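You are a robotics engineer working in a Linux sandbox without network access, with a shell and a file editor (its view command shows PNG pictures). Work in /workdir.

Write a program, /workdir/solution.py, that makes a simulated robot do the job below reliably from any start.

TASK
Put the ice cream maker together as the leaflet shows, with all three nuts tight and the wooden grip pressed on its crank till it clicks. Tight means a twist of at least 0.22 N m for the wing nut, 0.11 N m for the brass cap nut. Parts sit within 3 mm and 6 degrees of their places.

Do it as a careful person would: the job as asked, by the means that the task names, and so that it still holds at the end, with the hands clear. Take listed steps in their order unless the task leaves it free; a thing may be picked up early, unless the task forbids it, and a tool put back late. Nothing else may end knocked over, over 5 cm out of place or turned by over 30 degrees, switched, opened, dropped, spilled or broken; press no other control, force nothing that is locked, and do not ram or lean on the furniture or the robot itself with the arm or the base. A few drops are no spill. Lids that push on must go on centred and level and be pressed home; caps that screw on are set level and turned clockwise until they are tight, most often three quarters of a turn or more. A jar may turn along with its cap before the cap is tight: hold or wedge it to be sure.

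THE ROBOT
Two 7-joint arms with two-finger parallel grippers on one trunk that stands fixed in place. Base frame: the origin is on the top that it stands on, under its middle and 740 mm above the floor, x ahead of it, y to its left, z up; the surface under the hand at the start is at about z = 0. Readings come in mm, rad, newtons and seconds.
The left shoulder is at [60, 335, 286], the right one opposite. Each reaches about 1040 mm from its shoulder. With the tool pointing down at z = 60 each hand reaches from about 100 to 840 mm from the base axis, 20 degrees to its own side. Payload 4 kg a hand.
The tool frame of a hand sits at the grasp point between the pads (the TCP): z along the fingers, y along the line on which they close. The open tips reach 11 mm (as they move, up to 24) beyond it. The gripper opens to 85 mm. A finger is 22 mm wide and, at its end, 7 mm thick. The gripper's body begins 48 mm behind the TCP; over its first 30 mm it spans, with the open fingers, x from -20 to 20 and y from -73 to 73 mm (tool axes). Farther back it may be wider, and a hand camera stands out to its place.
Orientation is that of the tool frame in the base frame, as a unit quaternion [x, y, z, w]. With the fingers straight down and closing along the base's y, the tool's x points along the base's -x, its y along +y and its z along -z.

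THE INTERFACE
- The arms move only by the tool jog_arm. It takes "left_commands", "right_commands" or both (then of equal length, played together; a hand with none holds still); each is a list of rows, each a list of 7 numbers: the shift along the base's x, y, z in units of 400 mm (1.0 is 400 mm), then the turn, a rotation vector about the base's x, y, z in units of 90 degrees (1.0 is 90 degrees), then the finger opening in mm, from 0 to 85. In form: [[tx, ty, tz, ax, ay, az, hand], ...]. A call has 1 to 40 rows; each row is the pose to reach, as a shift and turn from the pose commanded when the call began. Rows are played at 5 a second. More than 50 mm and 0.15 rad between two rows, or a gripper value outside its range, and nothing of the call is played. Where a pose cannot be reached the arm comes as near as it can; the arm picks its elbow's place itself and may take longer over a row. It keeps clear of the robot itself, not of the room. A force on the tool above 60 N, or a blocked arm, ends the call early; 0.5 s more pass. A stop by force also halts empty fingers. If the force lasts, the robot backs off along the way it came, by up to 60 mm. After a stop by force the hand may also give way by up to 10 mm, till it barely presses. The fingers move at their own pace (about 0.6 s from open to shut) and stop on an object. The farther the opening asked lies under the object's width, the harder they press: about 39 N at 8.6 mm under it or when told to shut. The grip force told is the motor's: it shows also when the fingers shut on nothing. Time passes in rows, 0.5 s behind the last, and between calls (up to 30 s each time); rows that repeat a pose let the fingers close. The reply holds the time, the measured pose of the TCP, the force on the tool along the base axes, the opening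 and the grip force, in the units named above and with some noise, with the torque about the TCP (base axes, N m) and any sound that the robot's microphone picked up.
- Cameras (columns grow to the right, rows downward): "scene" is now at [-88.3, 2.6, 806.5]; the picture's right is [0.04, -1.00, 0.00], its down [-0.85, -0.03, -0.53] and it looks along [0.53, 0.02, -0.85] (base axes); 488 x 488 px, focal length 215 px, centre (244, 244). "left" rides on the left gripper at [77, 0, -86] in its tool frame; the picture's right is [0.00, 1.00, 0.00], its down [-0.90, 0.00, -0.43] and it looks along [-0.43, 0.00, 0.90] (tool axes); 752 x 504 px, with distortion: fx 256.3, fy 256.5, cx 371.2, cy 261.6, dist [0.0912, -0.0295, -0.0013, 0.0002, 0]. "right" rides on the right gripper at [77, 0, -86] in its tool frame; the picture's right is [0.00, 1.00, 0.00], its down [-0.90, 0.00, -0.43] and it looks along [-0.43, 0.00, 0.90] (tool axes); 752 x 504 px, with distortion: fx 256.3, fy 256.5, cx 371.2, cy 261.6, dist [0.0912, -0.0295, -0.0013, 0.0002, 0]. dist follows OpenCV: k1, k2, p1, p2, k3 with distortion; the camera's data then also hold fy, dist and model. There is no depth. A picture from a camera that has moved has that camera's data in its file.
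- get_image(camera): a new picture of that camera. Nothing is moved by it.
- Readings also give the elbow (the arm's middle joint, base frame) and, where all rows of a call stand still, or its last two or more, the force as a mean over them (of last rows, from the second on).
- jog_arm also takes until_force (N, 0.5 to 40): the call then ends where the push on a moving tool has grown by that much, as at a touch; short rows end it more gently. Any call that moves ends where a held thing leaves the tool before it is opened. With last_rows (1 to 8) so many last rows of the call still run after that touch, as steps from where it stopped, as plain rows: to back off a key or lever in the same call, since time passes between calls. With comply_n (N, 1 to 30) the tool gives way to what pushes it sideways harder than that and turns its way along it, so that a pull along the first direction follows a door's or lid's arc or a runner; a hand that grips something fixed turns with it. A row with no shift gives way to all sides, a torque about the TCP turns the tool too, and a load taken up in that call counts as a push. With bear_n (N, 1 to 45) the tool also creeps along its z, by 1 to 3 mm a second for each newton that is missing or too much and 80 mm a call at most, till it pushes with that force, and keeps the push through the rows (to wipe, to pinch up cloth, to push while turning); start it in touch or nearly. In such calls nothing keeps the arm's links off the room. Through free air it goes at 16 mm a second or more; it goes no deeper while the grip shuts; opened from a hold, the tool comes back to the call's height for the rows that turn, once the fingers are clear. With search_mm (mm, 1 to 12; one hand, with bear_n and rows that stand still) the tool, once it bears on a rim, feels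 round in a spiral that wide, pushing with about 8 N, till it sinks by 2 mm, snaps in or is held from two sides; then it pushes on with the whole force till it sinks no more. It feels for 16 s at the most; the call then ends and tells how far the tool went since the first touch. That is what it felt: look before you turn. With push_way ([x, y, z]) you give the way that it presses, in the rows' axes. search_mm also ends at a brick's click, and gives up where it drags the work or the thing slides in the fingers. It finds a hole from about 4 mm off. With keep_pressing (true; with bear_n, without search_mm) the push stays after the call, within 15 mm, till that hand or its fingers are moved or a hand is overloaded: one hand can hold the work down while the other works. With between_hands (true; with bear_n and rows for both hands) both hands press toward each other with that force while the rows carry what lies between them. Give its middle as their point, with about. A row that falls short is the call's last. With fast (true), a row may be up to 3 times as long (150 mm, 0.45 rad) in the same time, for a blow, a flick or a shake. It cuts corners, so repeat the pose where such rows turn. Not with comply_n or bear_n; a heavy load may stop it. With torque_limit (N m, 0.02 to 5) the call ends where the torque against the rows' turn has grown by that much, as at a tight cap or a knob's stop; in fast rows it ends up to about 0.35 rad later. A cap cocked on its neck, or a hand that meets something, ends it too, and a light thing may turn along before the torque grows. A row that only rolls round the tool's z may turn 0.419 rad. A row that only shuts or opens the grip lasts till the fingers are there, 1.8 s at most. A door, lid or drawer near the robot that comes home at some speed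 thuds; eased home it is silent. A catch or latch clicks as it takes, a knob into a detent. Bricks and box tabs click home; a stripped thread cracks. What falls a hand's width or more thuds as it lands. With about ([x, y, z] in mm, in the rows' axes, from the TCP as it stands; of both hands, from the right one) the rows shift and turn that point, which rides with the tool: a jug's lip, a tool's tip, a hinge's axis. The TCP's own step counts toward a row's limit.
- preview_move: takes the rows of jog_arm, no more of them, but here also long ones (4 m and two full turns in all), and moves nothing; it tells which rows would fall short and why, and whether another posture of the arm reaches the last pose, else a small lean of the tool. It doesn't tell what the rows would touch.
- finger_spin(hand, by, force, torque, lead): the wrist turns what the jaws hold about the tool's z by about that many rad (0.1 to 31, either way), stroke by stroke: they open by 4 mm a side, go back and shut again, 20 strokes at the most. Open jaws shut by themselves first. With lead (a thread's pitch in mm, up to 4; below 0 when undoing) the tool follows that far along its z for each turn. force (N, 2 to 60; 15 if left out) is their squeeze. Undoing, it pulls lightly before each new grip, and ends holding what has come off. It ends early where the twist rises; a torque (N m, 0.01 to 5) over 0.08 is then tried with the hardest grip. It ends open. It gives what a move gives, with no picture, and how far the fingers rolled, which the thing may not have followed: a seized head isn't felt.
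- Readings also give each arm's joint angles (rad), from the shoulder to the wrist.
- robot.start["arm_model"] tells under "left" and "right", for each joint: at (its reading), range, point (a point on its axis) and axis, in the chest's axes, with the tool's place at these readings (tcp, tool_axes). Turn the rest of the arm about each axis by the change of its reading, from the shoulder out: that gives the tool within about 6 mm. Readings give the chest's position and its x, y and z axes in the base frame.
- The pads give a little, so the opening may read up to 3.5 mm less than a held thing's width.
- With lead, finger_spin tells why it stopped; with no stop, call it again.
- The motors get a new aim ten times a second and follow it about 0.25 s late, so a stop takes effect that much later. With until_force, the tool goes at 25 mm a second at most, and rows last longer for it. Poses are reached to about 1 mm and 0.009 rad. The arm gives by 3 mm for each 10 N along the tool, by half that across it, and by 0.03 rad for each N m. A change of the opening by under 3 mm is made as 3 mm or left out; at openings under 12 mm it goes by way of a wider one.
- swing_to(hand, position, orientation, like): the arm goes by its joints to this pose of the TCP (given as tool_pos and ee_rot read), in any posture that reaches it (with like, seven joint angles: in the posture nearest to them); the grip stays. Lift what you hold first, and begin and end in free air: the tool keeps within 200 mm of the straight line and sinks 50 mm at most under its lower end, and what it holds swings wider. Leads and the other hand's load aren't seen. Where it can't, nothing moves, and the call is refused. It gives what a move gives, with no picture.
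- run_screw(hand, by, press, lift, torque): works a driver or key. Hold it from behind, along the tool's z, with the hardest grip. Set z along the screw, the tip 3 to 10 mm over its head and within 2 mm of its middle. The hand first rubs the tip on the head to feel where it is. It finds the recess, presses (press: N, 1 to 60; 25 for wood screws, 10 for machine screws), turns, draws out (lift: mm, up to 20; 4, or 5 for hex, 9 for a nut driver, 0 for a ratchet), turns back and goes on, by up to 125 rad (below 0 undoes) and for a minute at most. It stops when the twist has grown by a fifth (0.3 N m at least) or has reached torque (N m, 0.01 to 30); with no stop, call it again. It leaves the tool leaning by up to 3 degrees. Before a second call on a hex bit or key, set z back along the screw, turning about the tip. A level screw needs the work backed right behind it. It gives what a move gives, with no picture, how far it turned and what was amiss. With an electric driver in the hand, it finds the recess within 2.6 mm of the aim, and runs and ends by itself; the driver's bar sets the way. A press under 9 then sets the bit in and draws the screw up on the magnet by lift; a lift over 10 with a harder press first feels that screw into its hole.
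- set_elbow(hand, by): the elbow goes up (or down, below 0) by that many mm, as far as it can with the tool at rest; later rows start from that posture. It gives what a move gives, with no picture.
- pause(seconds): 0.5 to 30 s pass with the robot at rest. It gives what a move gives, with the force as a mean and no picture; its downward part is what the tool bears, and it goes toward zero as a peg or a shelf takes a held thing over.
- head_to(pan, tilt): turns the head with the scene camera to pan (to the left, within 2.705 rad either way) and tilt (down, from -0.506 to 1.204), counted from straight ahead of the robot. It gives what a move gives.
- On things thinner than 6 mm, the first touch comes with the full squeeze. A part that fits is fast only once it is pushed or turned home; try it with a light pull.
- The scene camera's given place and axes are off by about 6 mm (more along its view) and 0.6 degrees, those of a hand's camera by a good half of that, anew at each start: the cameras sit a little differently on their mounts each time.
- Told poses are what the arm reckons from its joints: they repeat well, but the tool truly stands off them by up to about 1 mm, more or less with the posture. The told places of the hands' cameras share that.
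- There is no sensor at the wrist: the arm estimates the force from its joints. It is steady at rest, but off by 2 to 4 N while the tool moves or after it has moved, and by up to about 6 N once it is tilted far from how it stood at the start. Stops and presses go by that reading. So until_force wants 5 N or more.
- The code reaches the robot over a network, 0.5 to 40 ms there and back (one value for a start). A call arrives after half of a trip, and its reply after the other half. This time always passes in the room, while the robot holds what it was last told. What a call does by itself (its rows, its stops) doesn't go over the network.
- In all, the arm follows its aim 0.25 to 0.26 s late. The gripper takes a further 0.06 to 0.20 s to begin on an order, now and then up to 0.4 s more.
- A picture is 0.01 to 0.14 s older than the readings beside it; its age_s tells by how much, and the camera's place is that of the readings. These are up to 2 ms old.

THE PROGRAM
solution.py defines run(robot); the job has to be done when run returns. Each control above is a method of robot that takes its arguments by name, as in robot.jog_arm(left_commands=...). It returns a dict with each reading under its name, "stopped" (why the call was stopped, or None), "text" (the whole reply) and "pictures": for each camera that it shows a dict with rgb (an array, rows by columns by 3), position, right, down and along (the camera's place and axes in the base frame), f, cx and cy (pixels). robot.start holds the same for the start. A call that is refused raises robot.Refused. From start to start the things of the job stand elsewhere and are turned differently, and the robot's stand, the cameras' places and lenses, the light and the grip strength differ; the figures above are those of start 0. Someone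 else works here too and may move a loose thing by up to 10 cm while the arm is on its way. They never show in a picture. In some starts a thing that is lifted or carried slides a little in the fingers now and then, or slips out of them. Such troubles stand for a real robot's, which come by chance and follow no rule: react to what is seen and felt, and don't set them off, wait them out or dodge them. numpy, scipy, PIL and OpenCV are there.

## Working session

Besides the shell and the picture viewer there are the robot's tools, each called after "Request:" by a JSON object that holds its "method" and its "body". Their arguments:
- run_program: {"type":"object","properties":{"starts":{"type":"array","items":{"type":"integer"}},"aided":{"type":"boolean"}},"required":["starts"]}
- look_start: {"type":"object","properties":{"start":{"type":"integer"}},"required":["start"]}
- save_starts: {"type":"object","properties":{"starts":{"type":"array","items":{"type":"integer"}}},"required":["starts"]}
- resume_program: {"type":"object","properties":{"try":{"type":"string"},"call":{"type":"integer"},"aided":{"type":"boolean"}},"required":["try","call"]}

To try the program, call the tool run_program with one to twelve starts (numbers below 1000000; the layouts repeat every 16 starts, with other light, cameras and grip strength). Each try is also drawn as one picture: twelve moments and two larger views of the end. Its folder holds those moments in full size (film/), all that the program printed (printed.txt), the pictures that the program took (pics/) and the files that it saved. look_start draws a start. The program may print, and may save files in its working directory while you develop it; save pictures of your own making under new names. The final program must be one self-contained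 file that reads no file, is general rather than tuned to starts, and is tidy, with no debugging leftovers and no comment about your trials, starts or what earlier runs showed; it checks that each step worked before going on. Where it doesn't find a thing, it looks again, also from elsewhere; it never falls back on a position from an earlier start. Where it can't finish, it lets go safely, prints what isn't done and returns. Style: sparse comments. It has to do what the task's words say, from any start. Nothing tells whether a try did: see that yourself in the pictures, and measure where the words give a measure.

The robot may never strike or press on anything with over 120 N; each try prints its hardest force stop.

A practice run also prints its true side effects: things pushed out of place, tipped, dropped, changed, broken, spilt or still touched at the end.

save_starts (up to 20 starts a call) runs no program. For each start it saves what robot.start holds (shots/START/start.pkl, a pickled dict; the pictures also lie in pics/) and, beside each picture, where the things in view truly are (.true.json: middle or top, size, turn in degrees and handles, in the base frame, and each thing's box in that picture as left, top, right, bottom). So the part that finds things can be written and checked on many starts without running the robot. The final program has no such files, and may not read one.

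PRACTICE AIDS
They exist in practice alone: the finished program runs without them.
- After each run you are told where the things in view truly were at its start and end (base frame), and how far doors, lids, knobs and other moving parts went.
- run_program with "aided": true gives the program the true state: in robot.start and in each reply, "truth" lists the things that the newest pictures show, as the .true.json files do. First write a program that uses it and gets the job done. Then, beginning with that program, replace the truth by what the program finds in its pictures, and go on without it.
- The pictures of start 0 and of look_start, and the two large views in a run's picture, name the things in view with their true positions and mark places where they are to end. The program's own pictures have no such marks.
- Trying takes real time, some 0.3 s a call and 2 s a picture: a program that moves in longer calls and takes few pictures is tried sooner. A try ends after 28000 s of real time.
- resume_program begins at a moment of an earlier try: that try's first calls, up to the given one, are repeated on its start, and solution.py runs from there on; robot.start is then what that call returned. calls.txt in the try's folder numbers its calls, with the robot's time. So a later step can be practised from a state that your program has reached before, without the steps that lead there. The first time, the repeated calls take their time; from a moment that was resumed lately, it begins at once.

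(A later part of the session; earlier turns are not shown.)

View /tmp/m.png

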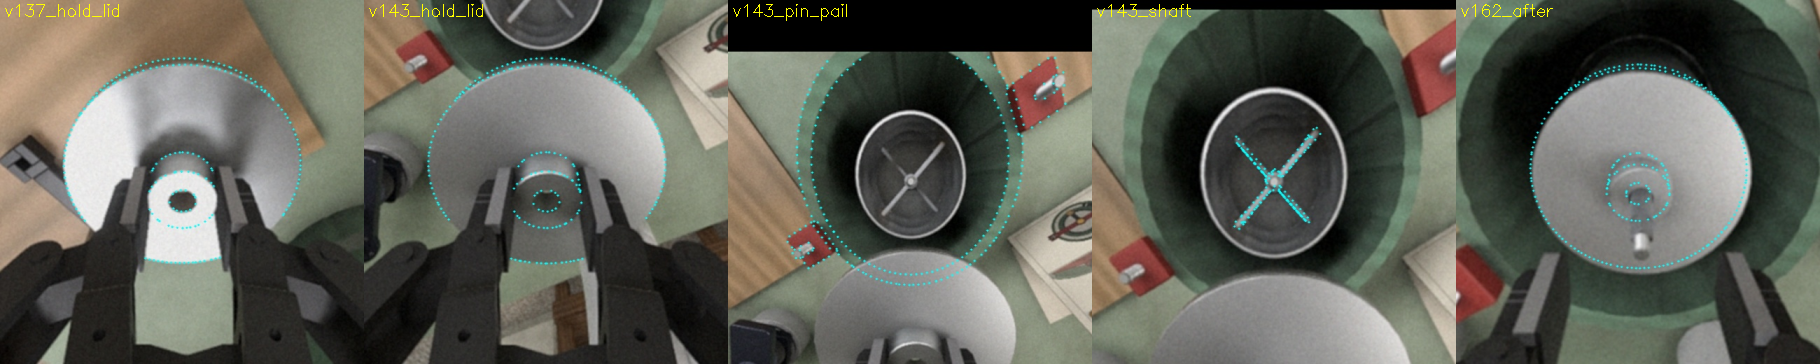

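```bash
cd /workdir; ls; wc -l src/*.py dev/*.py; ls /tmp/x*.py
```

```text
__pycache__
dev
pics
runs
shots
solution.py
src
start0
   108 src/a_math.py
   138 src/b_shape.py
   308 src/c_view.py
   116 src/d_arm.py
   182 src/e_parts.py
   132 src/f_find.py
   244 src/g_hand.py
   200 src/h_cell.py
   157 src/i_plan.py
   155 src/j_carry.py
    50 dev/ba.py
    45 dev/base.py
    84 dev/explore.py
    83 dev/fingers.py
    93 dev/harness.py
    94 dev/lib.py
     9 dev/mk.py
    16 dev/mont.py
    28 dev/offline.py
     4 dev/t1.py
    15 dev/t2.py
    27 dev/tplan.py
    37 dev/tsurvey.py
  2325 total
/tmp/x.py
/tmp/x1.py
/tmp/x2.py
/tmp/x3.py
/tmp/x4.py
/tmp/x5.py
/tmp/x6.py
/tmp/x7.py
/tmp/x8.py
/tmp/xc.py
```

```bash
cd /workdir; cat src/a_math.py src/b_shape.py src/c_view.py
```

```text
"""Puts the ice cream maker together: can, dasher, lid, frame, wing nuts, crank, cap nut, grip.

Lengths are mm and angles rad. A pose is a 4 x 4 matrix in the base frame.
"""
import functools
import itertools
from typing import NamedTuple

import cv2
import numpy as np
from scipy.ndimage import map_coordinates
from scipy.optimize import least_squares
from scipy.spatial import ConvexHull, cKDTree
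from scipy.spatial.transform import Rotation

EX, EY, EZ = np.eye(3)
DEG = np.pi / 180
HANDS = ("left", "right")


class Trouble(Exception):
    """A step did not work."""


# ---------------------------------------------------------------- poses

def norm(v):
    return np.linalg.norm(v, axis=-1)


def unit(v):
    v = np.asarray(v, float)
    return v / np.maximum(norm(v), 1e-12)[..., None]


def wrap(angle, period=2 * np.pi):
    return (angle + period / 2) % period - period / 2


def heading(v):
    return np.arctan2(v[1], v[0])


def level(angle):
    return np.array([np.cos(angle), np.sin(angle), 0.0])


def between(a, b):
    return np.arccos(np.clip(unit(a) @ unit(b), -1, 1))


def turn(rotvec):
    return Rotation.from_rotvec(rotvec).as_matrix()


def rotvec_of(R):
    return Rotation.from_matrix(R[:3, :3]).as_rotvec()


def pose(p=(0, 0, 0), R=None):
    T = np.eye(4)
    T[:3, 3] = p
    if R is not None:
        T[:3, :3] = R[:3, :3]
    return T


def upright(p, yaw=0.0):
    return pose(p, turn(yaw * EZ))


def axes(z, x):
    """The rotation with this z axis and its x axis nearest to x."""
    z = unit(z)
    y = unit(np.cross(z, x))
    return np.stack([np.cross(y, z), y, z], axis=-1)


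def inverse(T):
    return pose(-T[:3, :3].T @ T[:3, 3], T[:3, :3].T)


def apply(T, X):
    return np.asarray(X, float) @ T[:3, :3].T + T[:3, 3]


def shifted(T, d):
    return pose(T[:3, 3] + d, T)


def turned(T, rotvec, about):
    R = turn(rotvec)
    return pose(about + R @ (T[:3, 3] - about), R @ T[:3, :3])


def gap(A, B):
    """Distance and angle between two poses."""
    return norm(A[:3, 3] - B[:3, 3]), norm(rotvec_of(A[:3, :3] @ B[:3, :3].T))


def tool_down(p, yaw=0.0, lean=0.0, side=0.0):
    """The tool pointing down with its camera looking towards yaw; lean lowers the camera."""
    return pose(p, turn(yaw * EZ) @ np.diag([-1.0, 1, -1]) @ turn(-lean * EY) @ turn(side * EX))


def grid(*ranges):
    return np.stack(np.meshgrid(*ranges, indexing="ij"), -1).reshape(-1, len(ranges))


# ---------------------------------------------------------------- shapes

def ring(radius, z, sides=32, at=(0, 0)):
    a = np.arange(sides) * 2 * np.pi / sides
    r = radius * (1 + (np.pi / sides) ** 2 / 3)
    return np.c_[at[0] + r * np.cos(a), at[1] + r * np.sin(a), np.full(sides, z)]


def lathe(*profile, sides=32, at=(0, 0)):
    return np.concatenate([ring(r, z, sides, at) for r, z in profile])


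def box(x0, x1, y0, y1, z0, z1):
    return grid([x0, x1], [y0, y1], [z0, z1]).astype(float)


class Shape:
    """A union of convex solids, with outlines drawn on faces that look up (marks) or down."""

    def __init__(self, solids, marks=(), undersides=()):
        self.solids = solids
        self.points = np.concatenate(solids)
        self.bounds = [(s.min(0), s.max(0)) for s in (self.points, *solids)]
        self.middle = sum(self.bounds[0]) / 2
        self.planes, edges = [], []
        for solid in solids:
            hull = ConvexHull(solid)
            normals = hull.equations[:, :3]
            self.planes.append(np.unique(hull.equations.round(5), axis=0))
            for i, (corners, others) in enumerate(zip(hull.simplices, hull.neighbors)):
                for k, j in enumerate(others):
                    if j > i and normals[i] @ normals[j] < 0.9999:
                        a, b = solid[np.delete(corners, k)]
                        edges.append([a, b, normals[i], normals[j]])
        for loops, facing in ((marks, EZ), (undersides, -EZ)):
            for loop in loops:
                edges += [[a, b, facing, 0 * EZ] for a, b in zip(loop, np.roll(loop, 1, 0))]
        self.a, self.b, self.n1, self.n2 = np.array(edges).transpose(1, 0, 2)
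        self.sharp = np.sum(self.n1 * self.n2, 1) < 0.6

    def skins(self):
        return [np.r_[solid, surface([solid], 40)] for solid in self.solids]

    def meets(self, X, radius):
        """Whether any of the balls about these points touches the shape."""
        def within(low, high):
            k = np.all((X + radius[:, None] > low) & (X - radius[:, None] < high), 1)
            return X[k], radius[k]

        X, radius = within(*self.bounds[0])
        for planes, bounds in zip(self.planes, self.bounds[1:]) if len(X) else ():
            Y, r = within(*bounds)
            if np.any((Y @ planes[:, :3].T + planes[:, 3]).max(1) < r):
                return True
        return False

    def hides(self, X, eye, shrink=0.3):
        """Which of the points lie behind or within a solid, seen from eye."""
        hidden = np.zeros(len(X), bool)
        sight = unit(X - eye)
        for planes, (low, high) in zip(self.planes, self.bounds[1:]):
            to_middle = (low + high) / 2 - eye
            if not np.any(to_middle @ to_middle - (sight @ to_middle) ** 2 < norm(high - low) ** 2 / 4):
                continue
            here = X @ planes[:, :3].T + planes[:, 3] + shrink
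            slope = (planes[:, :3] @ eye + planes[:, 3] + shrink) - here
            t = -here / np.where(np.abs(slope) < 1e-9, 1e-9, slope)
            enter = np.where(slope < 0, t, 0).max(1)
            leave = np.where(slope >= 0, t, 1).min(1)
            hidden |= np.maximum(enter, 0) < np.minimum(leave, 1)
        return hidden

    def outline(self, eye, step):
        """Points about step apart on the edges that show from eye, and their directions."""
        sight = unit(eye - (self.a + self.b) / 2)
        f1, f2 = np.sum(sight * self.n1, 1), np.sum(sight * self.n2, 1)
        shown = np.flatnonzero((f1 * f2 < 0) | self.sharp & (np.maximum(f1, f2) > 0.1))
        along = self.b[shown] - self.a[shown]
        length = norm(np.cross(along, sight[shown]))
        ends = np.cumsum(length)
        if len(ends) == 0 or ends[-1] < step:
            return np.zeros((0, 3)), np.zeros((0, 3))
        s = np.arange(step / 2, ends[-1], step)
        k = np.searchsorted(ends, s)
        X = self.b[shown][k] - along[k] * ((ends[k] - s) / length[k])[:, None]
        free = ~self.hides(X, eye)
        return X[free], unit(along[k][free])


def surface(solids, spacing):
    """Points about spacing apart all over the solids' faces."""
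    found = list(solids)
    for solid in solids:
        for corners in solid[ConvexHull(solid).simplices]:
            n = int(norm(corners - np.roll(corners, 1, 0)).max() / spacing * 1.5) + 1
            share = grid(*[np.linspace(0, 1, n + 1)] * 2)
            found.append(corners[0] + share[share.sum(1) < 1.001] @ (corners[1:] - corners[0]))
    found = np.concatenate(found)
    return found[np.unique(np.round(found / spacing), axis=0, return_index=True)[1]]


def rod(a, b, radius):
    along = pose(a, axes(b - a, [0.3, 0.5, 0.8]))
    return apply(along, lathe((radius, -radius), (radius, norm(b - a) + radius), sides=8))


def tip_reach(width):
    """How far the finger tips stand out beyond the TCP at this opening."""
    return np.sqrt(57.15 ** 2 - (width / 2 - 4.9) ** 2) - 32.2


@functools.cache
def gripper_shape(width):
    y, z = width / 2, tip_reach(width)
    half = [box(-11, 11, y, y + 7.5, z - 38, z),
            box(-8, 8, y + 6, y + 14, z - 46, z - 14),
            np.r_[box(-19, 19, y, y + 13, z - 52, z - 39), box(-19, 19, 6, 20, -84, -74)],
            np.r_[box(-14, 14, y + 10, y + 32, z - 58, z - 43), box(-14, 14, 20, 30 + y, -92, -80)]]
    return Shape(half + [s * [1, -1, 1] for s in half]
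                 + [box(-11, 11, -16, 16, -90, -48), box(-30, 30, -40, 40, -100, -58)])


WRIST = [box(60, 100, -15, 15, -124, -81), box(30, 70, -10, 10, -125, -100), box(-57, -30, -17, 17, -128, -90),
         box(0, 85, -45, 45, -170, -140), lathe((38, -75), (45, -170), sides=12)]


@functools.cache
def hand_balls(width):
    """Balls (x, y, z, radius) that cover the hand at this opening, with a margin."""
    solids = gripper_shape(width).solids
    groups = ((solids[0:8:4], 5, 0.8), (solids[1:8:4], 7, 2.5), (solids[2:4] + solids[6:] + WRIST, 16, 7))
    balls = []
    for group, spacing, radius in groups:
        X = np.concatenate([surface(group, spacing), *group])
        balls.append(np.c_[X, np.full(len(X), radius)])
    return np.concatenate(balls)

# ---------------------------------------------------------------- pictures

NOMINAL_MOUNT = pose([77, 0, -86.5], axes([-0.4297, 0, 0.903], EY))

# Straight stretches of one open finger's outline, in the tool frame: from, to, points on it.
FINGER_EDGES = (
    (6.40, -42.61, 10.72, -6.90, -42.60, 10.62, 5),
    (-10.53, -42.60, 6.67, -10.65, -42.58, -24.95, 8),
    (10.04, -48.03, 8.91, 9.88, -43.36, 9.13, 3),
    (7.25, -55.97, -22.40, 7.14, -55.96, -7.69, 6),
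    (7.20, -66.58, -33.27, 7.15, -61.75, -31.46, 4),
    (12.15, -72.15, -55.05, 12.25, -73.70, -42.18, 8),
    (17.10, -30.41, -48.15, 17.26, -21.86, -58.16, 8),
    (10.35, -14.35, -48.63, 10.40, -8.62, -48.66, 5),
    (10.37, -6.88, -48.90, 10.31, -1.30, -50.37, 4),
    (12.20, -69.40, -34.84, 12.13, -67.47, -34.63, 2),
    (12.25, -73.67, -38.92, 12.11, -71.40, -35.52, 3),
    (16.04, -52.84, -35.87, 11.84, -53.77, -28.92, 3),
    (7.99, -22.11, -53.34, 8.91, -17.70, -51.00, 4),
)
USUAL_TINT = np.array([-0.07, -0.16])
HUE_AND_LIGHT = np.c_[1.6 * (np.eye(3) - 1 / 3), np.full(3, 1 / 3)].astype(np.float32)


# Ranges of View.tones, counted from those of the table.
COLOURS = {
    "table": ((-0.02, 0.02), (-0.02, 0.02), (-0.6, 0.4)),
    "pail": ((-0.25, -0.11), (-0.12, 0.04), (-2.0, 0.1)),
    "red": ((0.55, 1.5), (-0.1, 0.2), (-1.8, 0.0)),
    "steel": ((0.03, 0.11), (0.12, 0.25), (-1.2, 0.8)),
    "bright": ((0.03, 0.09), (0.12, 0.25), (-0.2, 0.8)),
    "dark": ((0.0, 0.12), (0.11, 0.25), (-2.0, -0.5)),
    "brass": ((0.1, 0.5), (-2.0, -0.33), (-1.0, 0.8)),
    "beech": ((0.16, 0.34), (-0.3, -0.16), (-0.4, 0.6)),
    "board": ((0.19, 0.3), (-0.18, 0.0), (-0.6, 0.4)),
    "paper": ((0.06, 0.12), (0.03, 0.09), (-0.1, 0.7)),
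}


def sample(image, uv):
    return map_coordinates(image, [uv[..., 1], uv[..., 0]], order=1, mode="nearest")


def told_camera(picture):
    return pose(picture["position"], axes(picture["along"], picture["right"]))


class View:
    """A picture with its camera's pose; for a hand camera also the tool's pose and opening."""

    def __init__(self, picture, camera, tool=None, width=85.0, robot=(), tint=USUAL_TINT):
        self.picture, self.camera, self.tool, self.width = picture, camera, tool, width
        self.robot, self.tint = robot, tint
        self.eye = camera[:3, 3]
        self.rgb = picture["rgb"]
        self.size = np.array(self.rgb.shape[1::-1])
        self.f = np.array([picture["f"], picture.get("fy", picture["f"])])
        self.centre = np.array([picture["cx"], picture["cy"]]) - 0.5
        self.dist = np.array(picture.get("dist", np.zeros(5)), float)
        self.gripper = None if tool is None else gripper_shape(round(width))
        self.cache = {}

    def project(self, X, camera=None):
        camera = self.camera if camera is None else camera
        c = (X - camera[:3, 3]) @ camera[:3, :3]
        depth = np.maximum(c[..., 2], 1e-3)
        x, y = np.clip(c[..., 0] / depth, -1.8, 1.8), np.clip(c[..., 1] / depth, -1.4, 1.4)
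        k1, k2, p1, p2 = self.dist[:4]
        r = x * x + y * y
        g = 1 + k1 * r + k2 * np.minimum(r, 3.2) ** 2
        return self.centre + self.f * np.stack([x * g + 2 * p1 * x * y + p2 * (r + 2 * x * x),
                                                y * g + p1 * (r + 2 * y * y) + 2 * p2 * x * y], -1)

    def rays(self, uv):
        d = (np.asarray(uv, float).reshape(-1, 1, 2) - self.centre) / self.f
        d = cv2.undistortPointsIter(d, np.eye(3), self.dist, None, None, (3, 30, 1e-7))[:, 0]
        return unit(np.c_[d, np.ones(len(d))] @ self.camera[:3, :3].T)

    def on_plane(self, uv, z):
        d = self.rays(uv)
        return self.eye + d * ((z - self.eye[2]) / np.minimum(d[:, 2], -1e-3))[:, None]

    def inside(self, uv, border=4):
        return np.all((uv > border) & (uv < self.size - 1 - border), -1)

    def cover(self, things):
        """For each pixel, about how far away the nearest of these things is."""
        depth = np.full(self.rgb.shape[:2], np.inf, np.float32)
        patches = []
        for shape, T in things:
            for skin in shape.skins:
                X = apply(T, skin)
                X = X[(X - self.eye) @ self.camera[:3, 2] > 0.3 * norm(X - self.eye)]
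                if len(X) > 3:
                    patches.append((norm(X - self.eye).min(), cv2.convexHull(self.project(X).astype(np.int32))))
        for distance, hull in sorted(patches, key=lambda patch: -patch[0]):
            cv2.fillConvexPoly(depth, hull, float(distance))
        return cv2.erode(depth, np.ones((5, 5)))

    def robot_cover(self):
        return self.cover(self.robot)

    def before(self, X, depth):
        """Which points are in the picture and nearer than depth, and their pixels."""
        uv = self.project(X)
        free = self.inside(uv) & ((X - self.eye) @ self.camera[:3, 2] > 15)
        u, v = np.round(uv[free]).astype(int).T
        free[free] = norm(X[free] - self.eye) < depth[v, u]
        return free, uv

    def shows(self, X, others=()):
        """Which points are in the picture and not hidden by the robot or by other things."""
        free = self.before(X, self.robot_cover)[0]
        blockers = list(others) if self.tool is None else [(self.gripper, self.tool), *others]
        for shape, T in blockers:
            into = inverse(T)
            free[free] = ~shape.hides(apply(into, X[free]), apply(into, self.eye), -0.4)
        return free

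    def tones(self):
        """Logarithms of red over green, blue over green, and green."""
        c = np.log(cv2.GaussianBlur(self.rgb.astype(np.float32), (0, 0), 0.8) + 4)
        return np.dstack([c[..., 0] - c[..., 1], c[..., 2] - c[..., 1], c[..., 1]])

    def colour(self, name):
        """How well each pixel fits one of COLOURS."""
        if name not in self.cache:
            some = self.tones[::4, ::4]
            table = some[(norm(some[..., :2] - self.tint) < 0.03) & (some[..., 2] > 4.2), 2]
            light = np.median(table) if len(table) > 500 else 5.1
            tones = self.tones - np.float32([*self.tint, light])
            low, high = np.float32(COLOURS[name]).T
            beyond = np.maximum(np.maximum(low - tones, tones - high), 0) / np.float32([0.035, 0.035, 0.2])
            self.cache[name] = np.exp(-0.5 * np.sum(beyond ** 2, 2))
        return self.cache[name]

    def tensor(self, blur):
        """Products of the colour gradients, with changes of hue counted more than of light."""
        if blur not in self.cache:
            c = cv2.GaussianBlur(self.rgb.astype(np.float32), (0, 0), blur)
            scale = np.hypot(blur, 1) / 8 / (cv2.GaussianBlur(c, (0, 0), 6) + 25)
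            gx, gy = (cv2.Sobel(c, -1, i, 1 - i) * scale @ HUE_AND_LIGHT for i in (1, 0))
            self.cache[blur] = np.dstack([(a * b).sum(2) for a, b in ((gx, gx), (gx, gy), (gy, gy))])
        return self.cache[blur]

    def edge(self, uv, n, blur=0.7):
        """Strength of an edge that crosses the normals n at the pixels uv."""
        flat = uv.reshape(-1, uv.shape[-2], 2).astype(np.float32)
        J = cv2.remap(self.tensor(blur), flat, None, cv2.INTER_LINEAR).reshape(*uv.shape[:-1], 3)
        x, y = n[..., 0], n[..., 1]
        across = J[..., 0] * x * x + 2 * J[..., 1] * x * y + J[..., 2] * y * y
        return np.sqrt(np.maximum(across - 1.5 * (J[..., 0] + J[..., 2] - across), 0))

    def contour(self, shape, T, others=(), step=3.0):
        """The shape's visible edge points (base frame), their pixels and normals there."""
        eye = apply(inverse(T), self.eye)
        X, along = shape.outline(eye, step * norm(eye - shape.points.mean(0)) / self.f[0])
        X, along = apply(T, X), along @ T[:3, :3].T
        free = self.shows(X, others)
        X, along = X[free], along[free]
        uv = self.project(X)
        return X, uv, unit(self.project(X + 0.1 * along) - uv)[:, ::-1] * [1, -1]


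def table_tint(views):
    """The table's hue as one camera shows it: the one that has the boards' hue beside it."""
    X = grid(np.arange(100.0, 700, 6), np.arange(-350.0, 350, 6), [0])
    hues = np.concatenate([v.tones[tuple(v.project(X[v.shows(X)]).astype(int).T[::-1])][:, :2] for v in views])
    bins = np.arange(-0.7025, 0.7, 0.005)
    votes = np.histogram2d(*hues.T, [bins, bins])[0]
    boards = np.roll(cv2.GaussianBlur(votes, (0, 0), 7), (-44, 10), (0, 1))
    tints = grid(bins[1:], bins[1:]) - 0.0025
    votes = cv2.GaussianBlur(votes, (0, 0), 3) * np.sqrt(boards + 0.01)
    return tints[(votes.ravel() * np.exp(-(norm(tints - USUAL_TINT) / 0.3) ** 2)).argmax()]


def finger_mount(views):
    """Where a hand camera sits in the tool frame, from the outline of its open fingers."""
    ends = np.array(FINGER_EDGES)
    X = np.concatenate([np.linspace(e[:3], e[3:6], int(e[6])) for e in ends])
    along = np.repeat(unit(ends[:, 3:6] - ends[:, :3]), ends[:, 6].astype(int), 0)
    X, along = np.r_[X, X * [1, -1, 1]], np.r_[along, along * [-1, 1, -1]]
    grey = np.mean([cv2.cvtColor(v.rgb, cv2.COLOR_RGB2GRAY) for v in views], 0, dtype=np.float32)

    def mount(x):
        return NOMINAL_MOUNT @ pose(x[:3], turn(x[3:6]))

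    def pixels(x, points=X):
        return views[0].project(points, mount(x))

    x = np.zeros(7)
    n = unit(pixels(x, X + 0.1 * along) - pixels(x))[:, ::-1] * [1, -1]
    shifts = grid(*[np.arange(-10.0, 10.1)] * 3)
    uv = views[0].project(X - (shifts @ NOMINAL_MOUNT[:3, :3].T)[:, None], NOMINAL_MOUNT)
    soft = cv2.GaussianBlur(np.sqrt(grey), (0, 0), 1.5)
    contrast = np.clip(sample(soft, uv + 2.5 * n) - sample(soft, uv - 2.5 * n), -1, 2)
    x[:3] = shifts[contrast.sum(1).argmax()]
    grey = cv2.GaussianBlur(grey, (0, 0), 0.8)
    for reach in (6, 3, 2):
        uv, s = pixels(x), np.arange(-reach - 1, reach + 1.01, 0.25)
        line = uv[:, None] + s[:, None] * n[:, None]
        profile = sum(sample(grey, line + k * (n[:, ::-1] * [1, -1])[:, None]) for k in (-1, 0, 1)) / 3
        rise = profile[:, 8:] - profile[:, :-8]
        top = rise.max(1, keepdims=True)
        weight = np.exp((rise - top) / (0.08 * np.abs(top) + 1e-6))
        found = uv + n * (weight @ s[4:-4] / weight.sum(1))[:, None]
        good = (top[:, 0] > np.maximum(12, rise[:, [0, -1]].max(1))) & views[0].inside(uv)

        def misses(y):
            across = (np.sum((pixels(y) - found) * n, 1) + y[6])[good]
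            return np.r_[across / 0.3, y[:3] / 4, y[3:6] / 0.006, y[6] / 0.5]

        x = least_squares(misses, x, loss="cauchy", x_scale=[1, 1, 1, 0.01, 0.01, 0.01, 1]).x
    return mount(x)


# ---------------------------------------------------------------- fitting shapes to pictures

EDGE = 0.02


def moved_by(T, x):
    return pose(T[:3, 3] + x[:3], turn(x[3:6]) @ T[:3, :3])


def support(shape, T, views, others=()):
    """The share of the shape's visible outline that lies on edges of the pictures."""
    hits = []
    for view in views:
        X, uv, n = view.contour(shape, T, others)
        if len(X):
            line = uv[:, None] + np.array([-3.0, -0.7, 0, 0.7, 3])[:, None] * n[:, None]
            e = view.edge(line, n[:, None])
            peak = e[:, 1:4].max(1)
            hits.append(np.clip((peak - e[:, [0, 4]].min(1)) / EDGE, 0, 1))
    hits = np.concatenate(hits) if hits else []
    return float(np.sum(hits) / (len(hits) + 8))


def refine(shape, T, views, prior, others=(), reaches=(6, 4, 3, 2, 1.5)):
    """Moves the pose till the shape's outline lies on the pictures' edges.

    prior(T) gives residuals, in standard deviations, for what else is known of the pose.
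    """
    for reach in reaches:
        seen = []
        s = np.arange(-reach - 0.5, reach + 0.51, 0.5)
        for view in views:
            X, uv, n = view.contour(shape, T, others)
            if len(X) < 4:
                continue
            line = uv[:, None] + s[:, None] * n[:, None]
            side = (n[:, ::-1] * [1, -1])[:, None]
            e = sum(view.edge(line + k * side, n[:, None]) for k in (-1.2, 0, 1.2)) / 3
            before, mid, after = e[:, :-2], e[:, 1:-1], e[:, 2:]
            peaks = (mid >= before) & (mid > after) & (mid > 0.35 * EDGE)
            value = peaks * mid / (mid + 2 * EDGE) * np.exp(-(s[1:-1] / reach) ** 2)
            k = (np.arange(len(X)), value.argmax(1))
            bend = np.minimum(before[k] - 2 * mid[k] + after[k], -1e-9)
            offset = s[1:-1][k[1]] + 0.25 * np.clip((before[k] - after[k]) / bend, -1, 1)
            weight = peaks[k] * np.minimum(mid[k] / (1.5 * EDGE), 1)
            seen.append((view, apply(inverse(T), X), uv + offset[:, None] * n, n, weight))
        if not seen:
            break
        weight = np.concatenate([item[4] for item in seen])

        def misses(x):
            U = moved_by(T, x)
            return np.concatenate([np.sum((v.project(apply(U, X)) - uv) * n, 1)
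                                   for v, X, uv, n, _ in seen] + [prior(U)])

        for _ in range(3):
            r = misses(np.zeros(6))
            steps = np.diag([0.05] * 3 + [5e-4] * 3)
            J = np.stack([(misses(d) - r) / d.max() for d in steps], 1)
            w = np.ones(len(r))
            w[:len(weight)] = 0.5 * weight / (1 + (r[:len(weight)] / (0.3 * reach)) ** 2)
            H = J.T @ (J * w[:, None]) + np.diag([0.02] * 3 + [20.0] * 3)
            T = moved_by(T, -np.linalg.solve(H, J.T @ (w * r)))
    return T


def slide(shape, T, views, shifts, others=(), blur=1.5):
    """The best of these shifts of the pose, and how well the outline meets edges there."""
    total, count = np.zeros(len(shifts)), 8
    for view in views:
        X, uv, n = view.contour(shape, T, others, step=4.0)
        if len(X):
            e = view.edge(view.project(X + shifts[:, None]), n, blur)
            total += (e / (e + 1.5 * EDGE)).sum(1)
            count += len(X)
    k = total.argmax()
    return total[k] / count, shifted(T, shifts[k])


def spread(radius, step, heights=(0.0,)):
    line = np.arange(-round(radius / step), round(radius / step) + 1) * step
    shifts = grid(line, line, heights)
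    return shifts[norm(shifts[:, :2]) <= radius + 0.1]


def near(T0, shift, angle):
    """A prior: within these deviations of T0, along and about the base axes."""
    return lambda T: np.r_[(T[:3, 3] - T0[:3, 3]) / shift, rotvec_of(T @ inverse(T0)) / angle]
```

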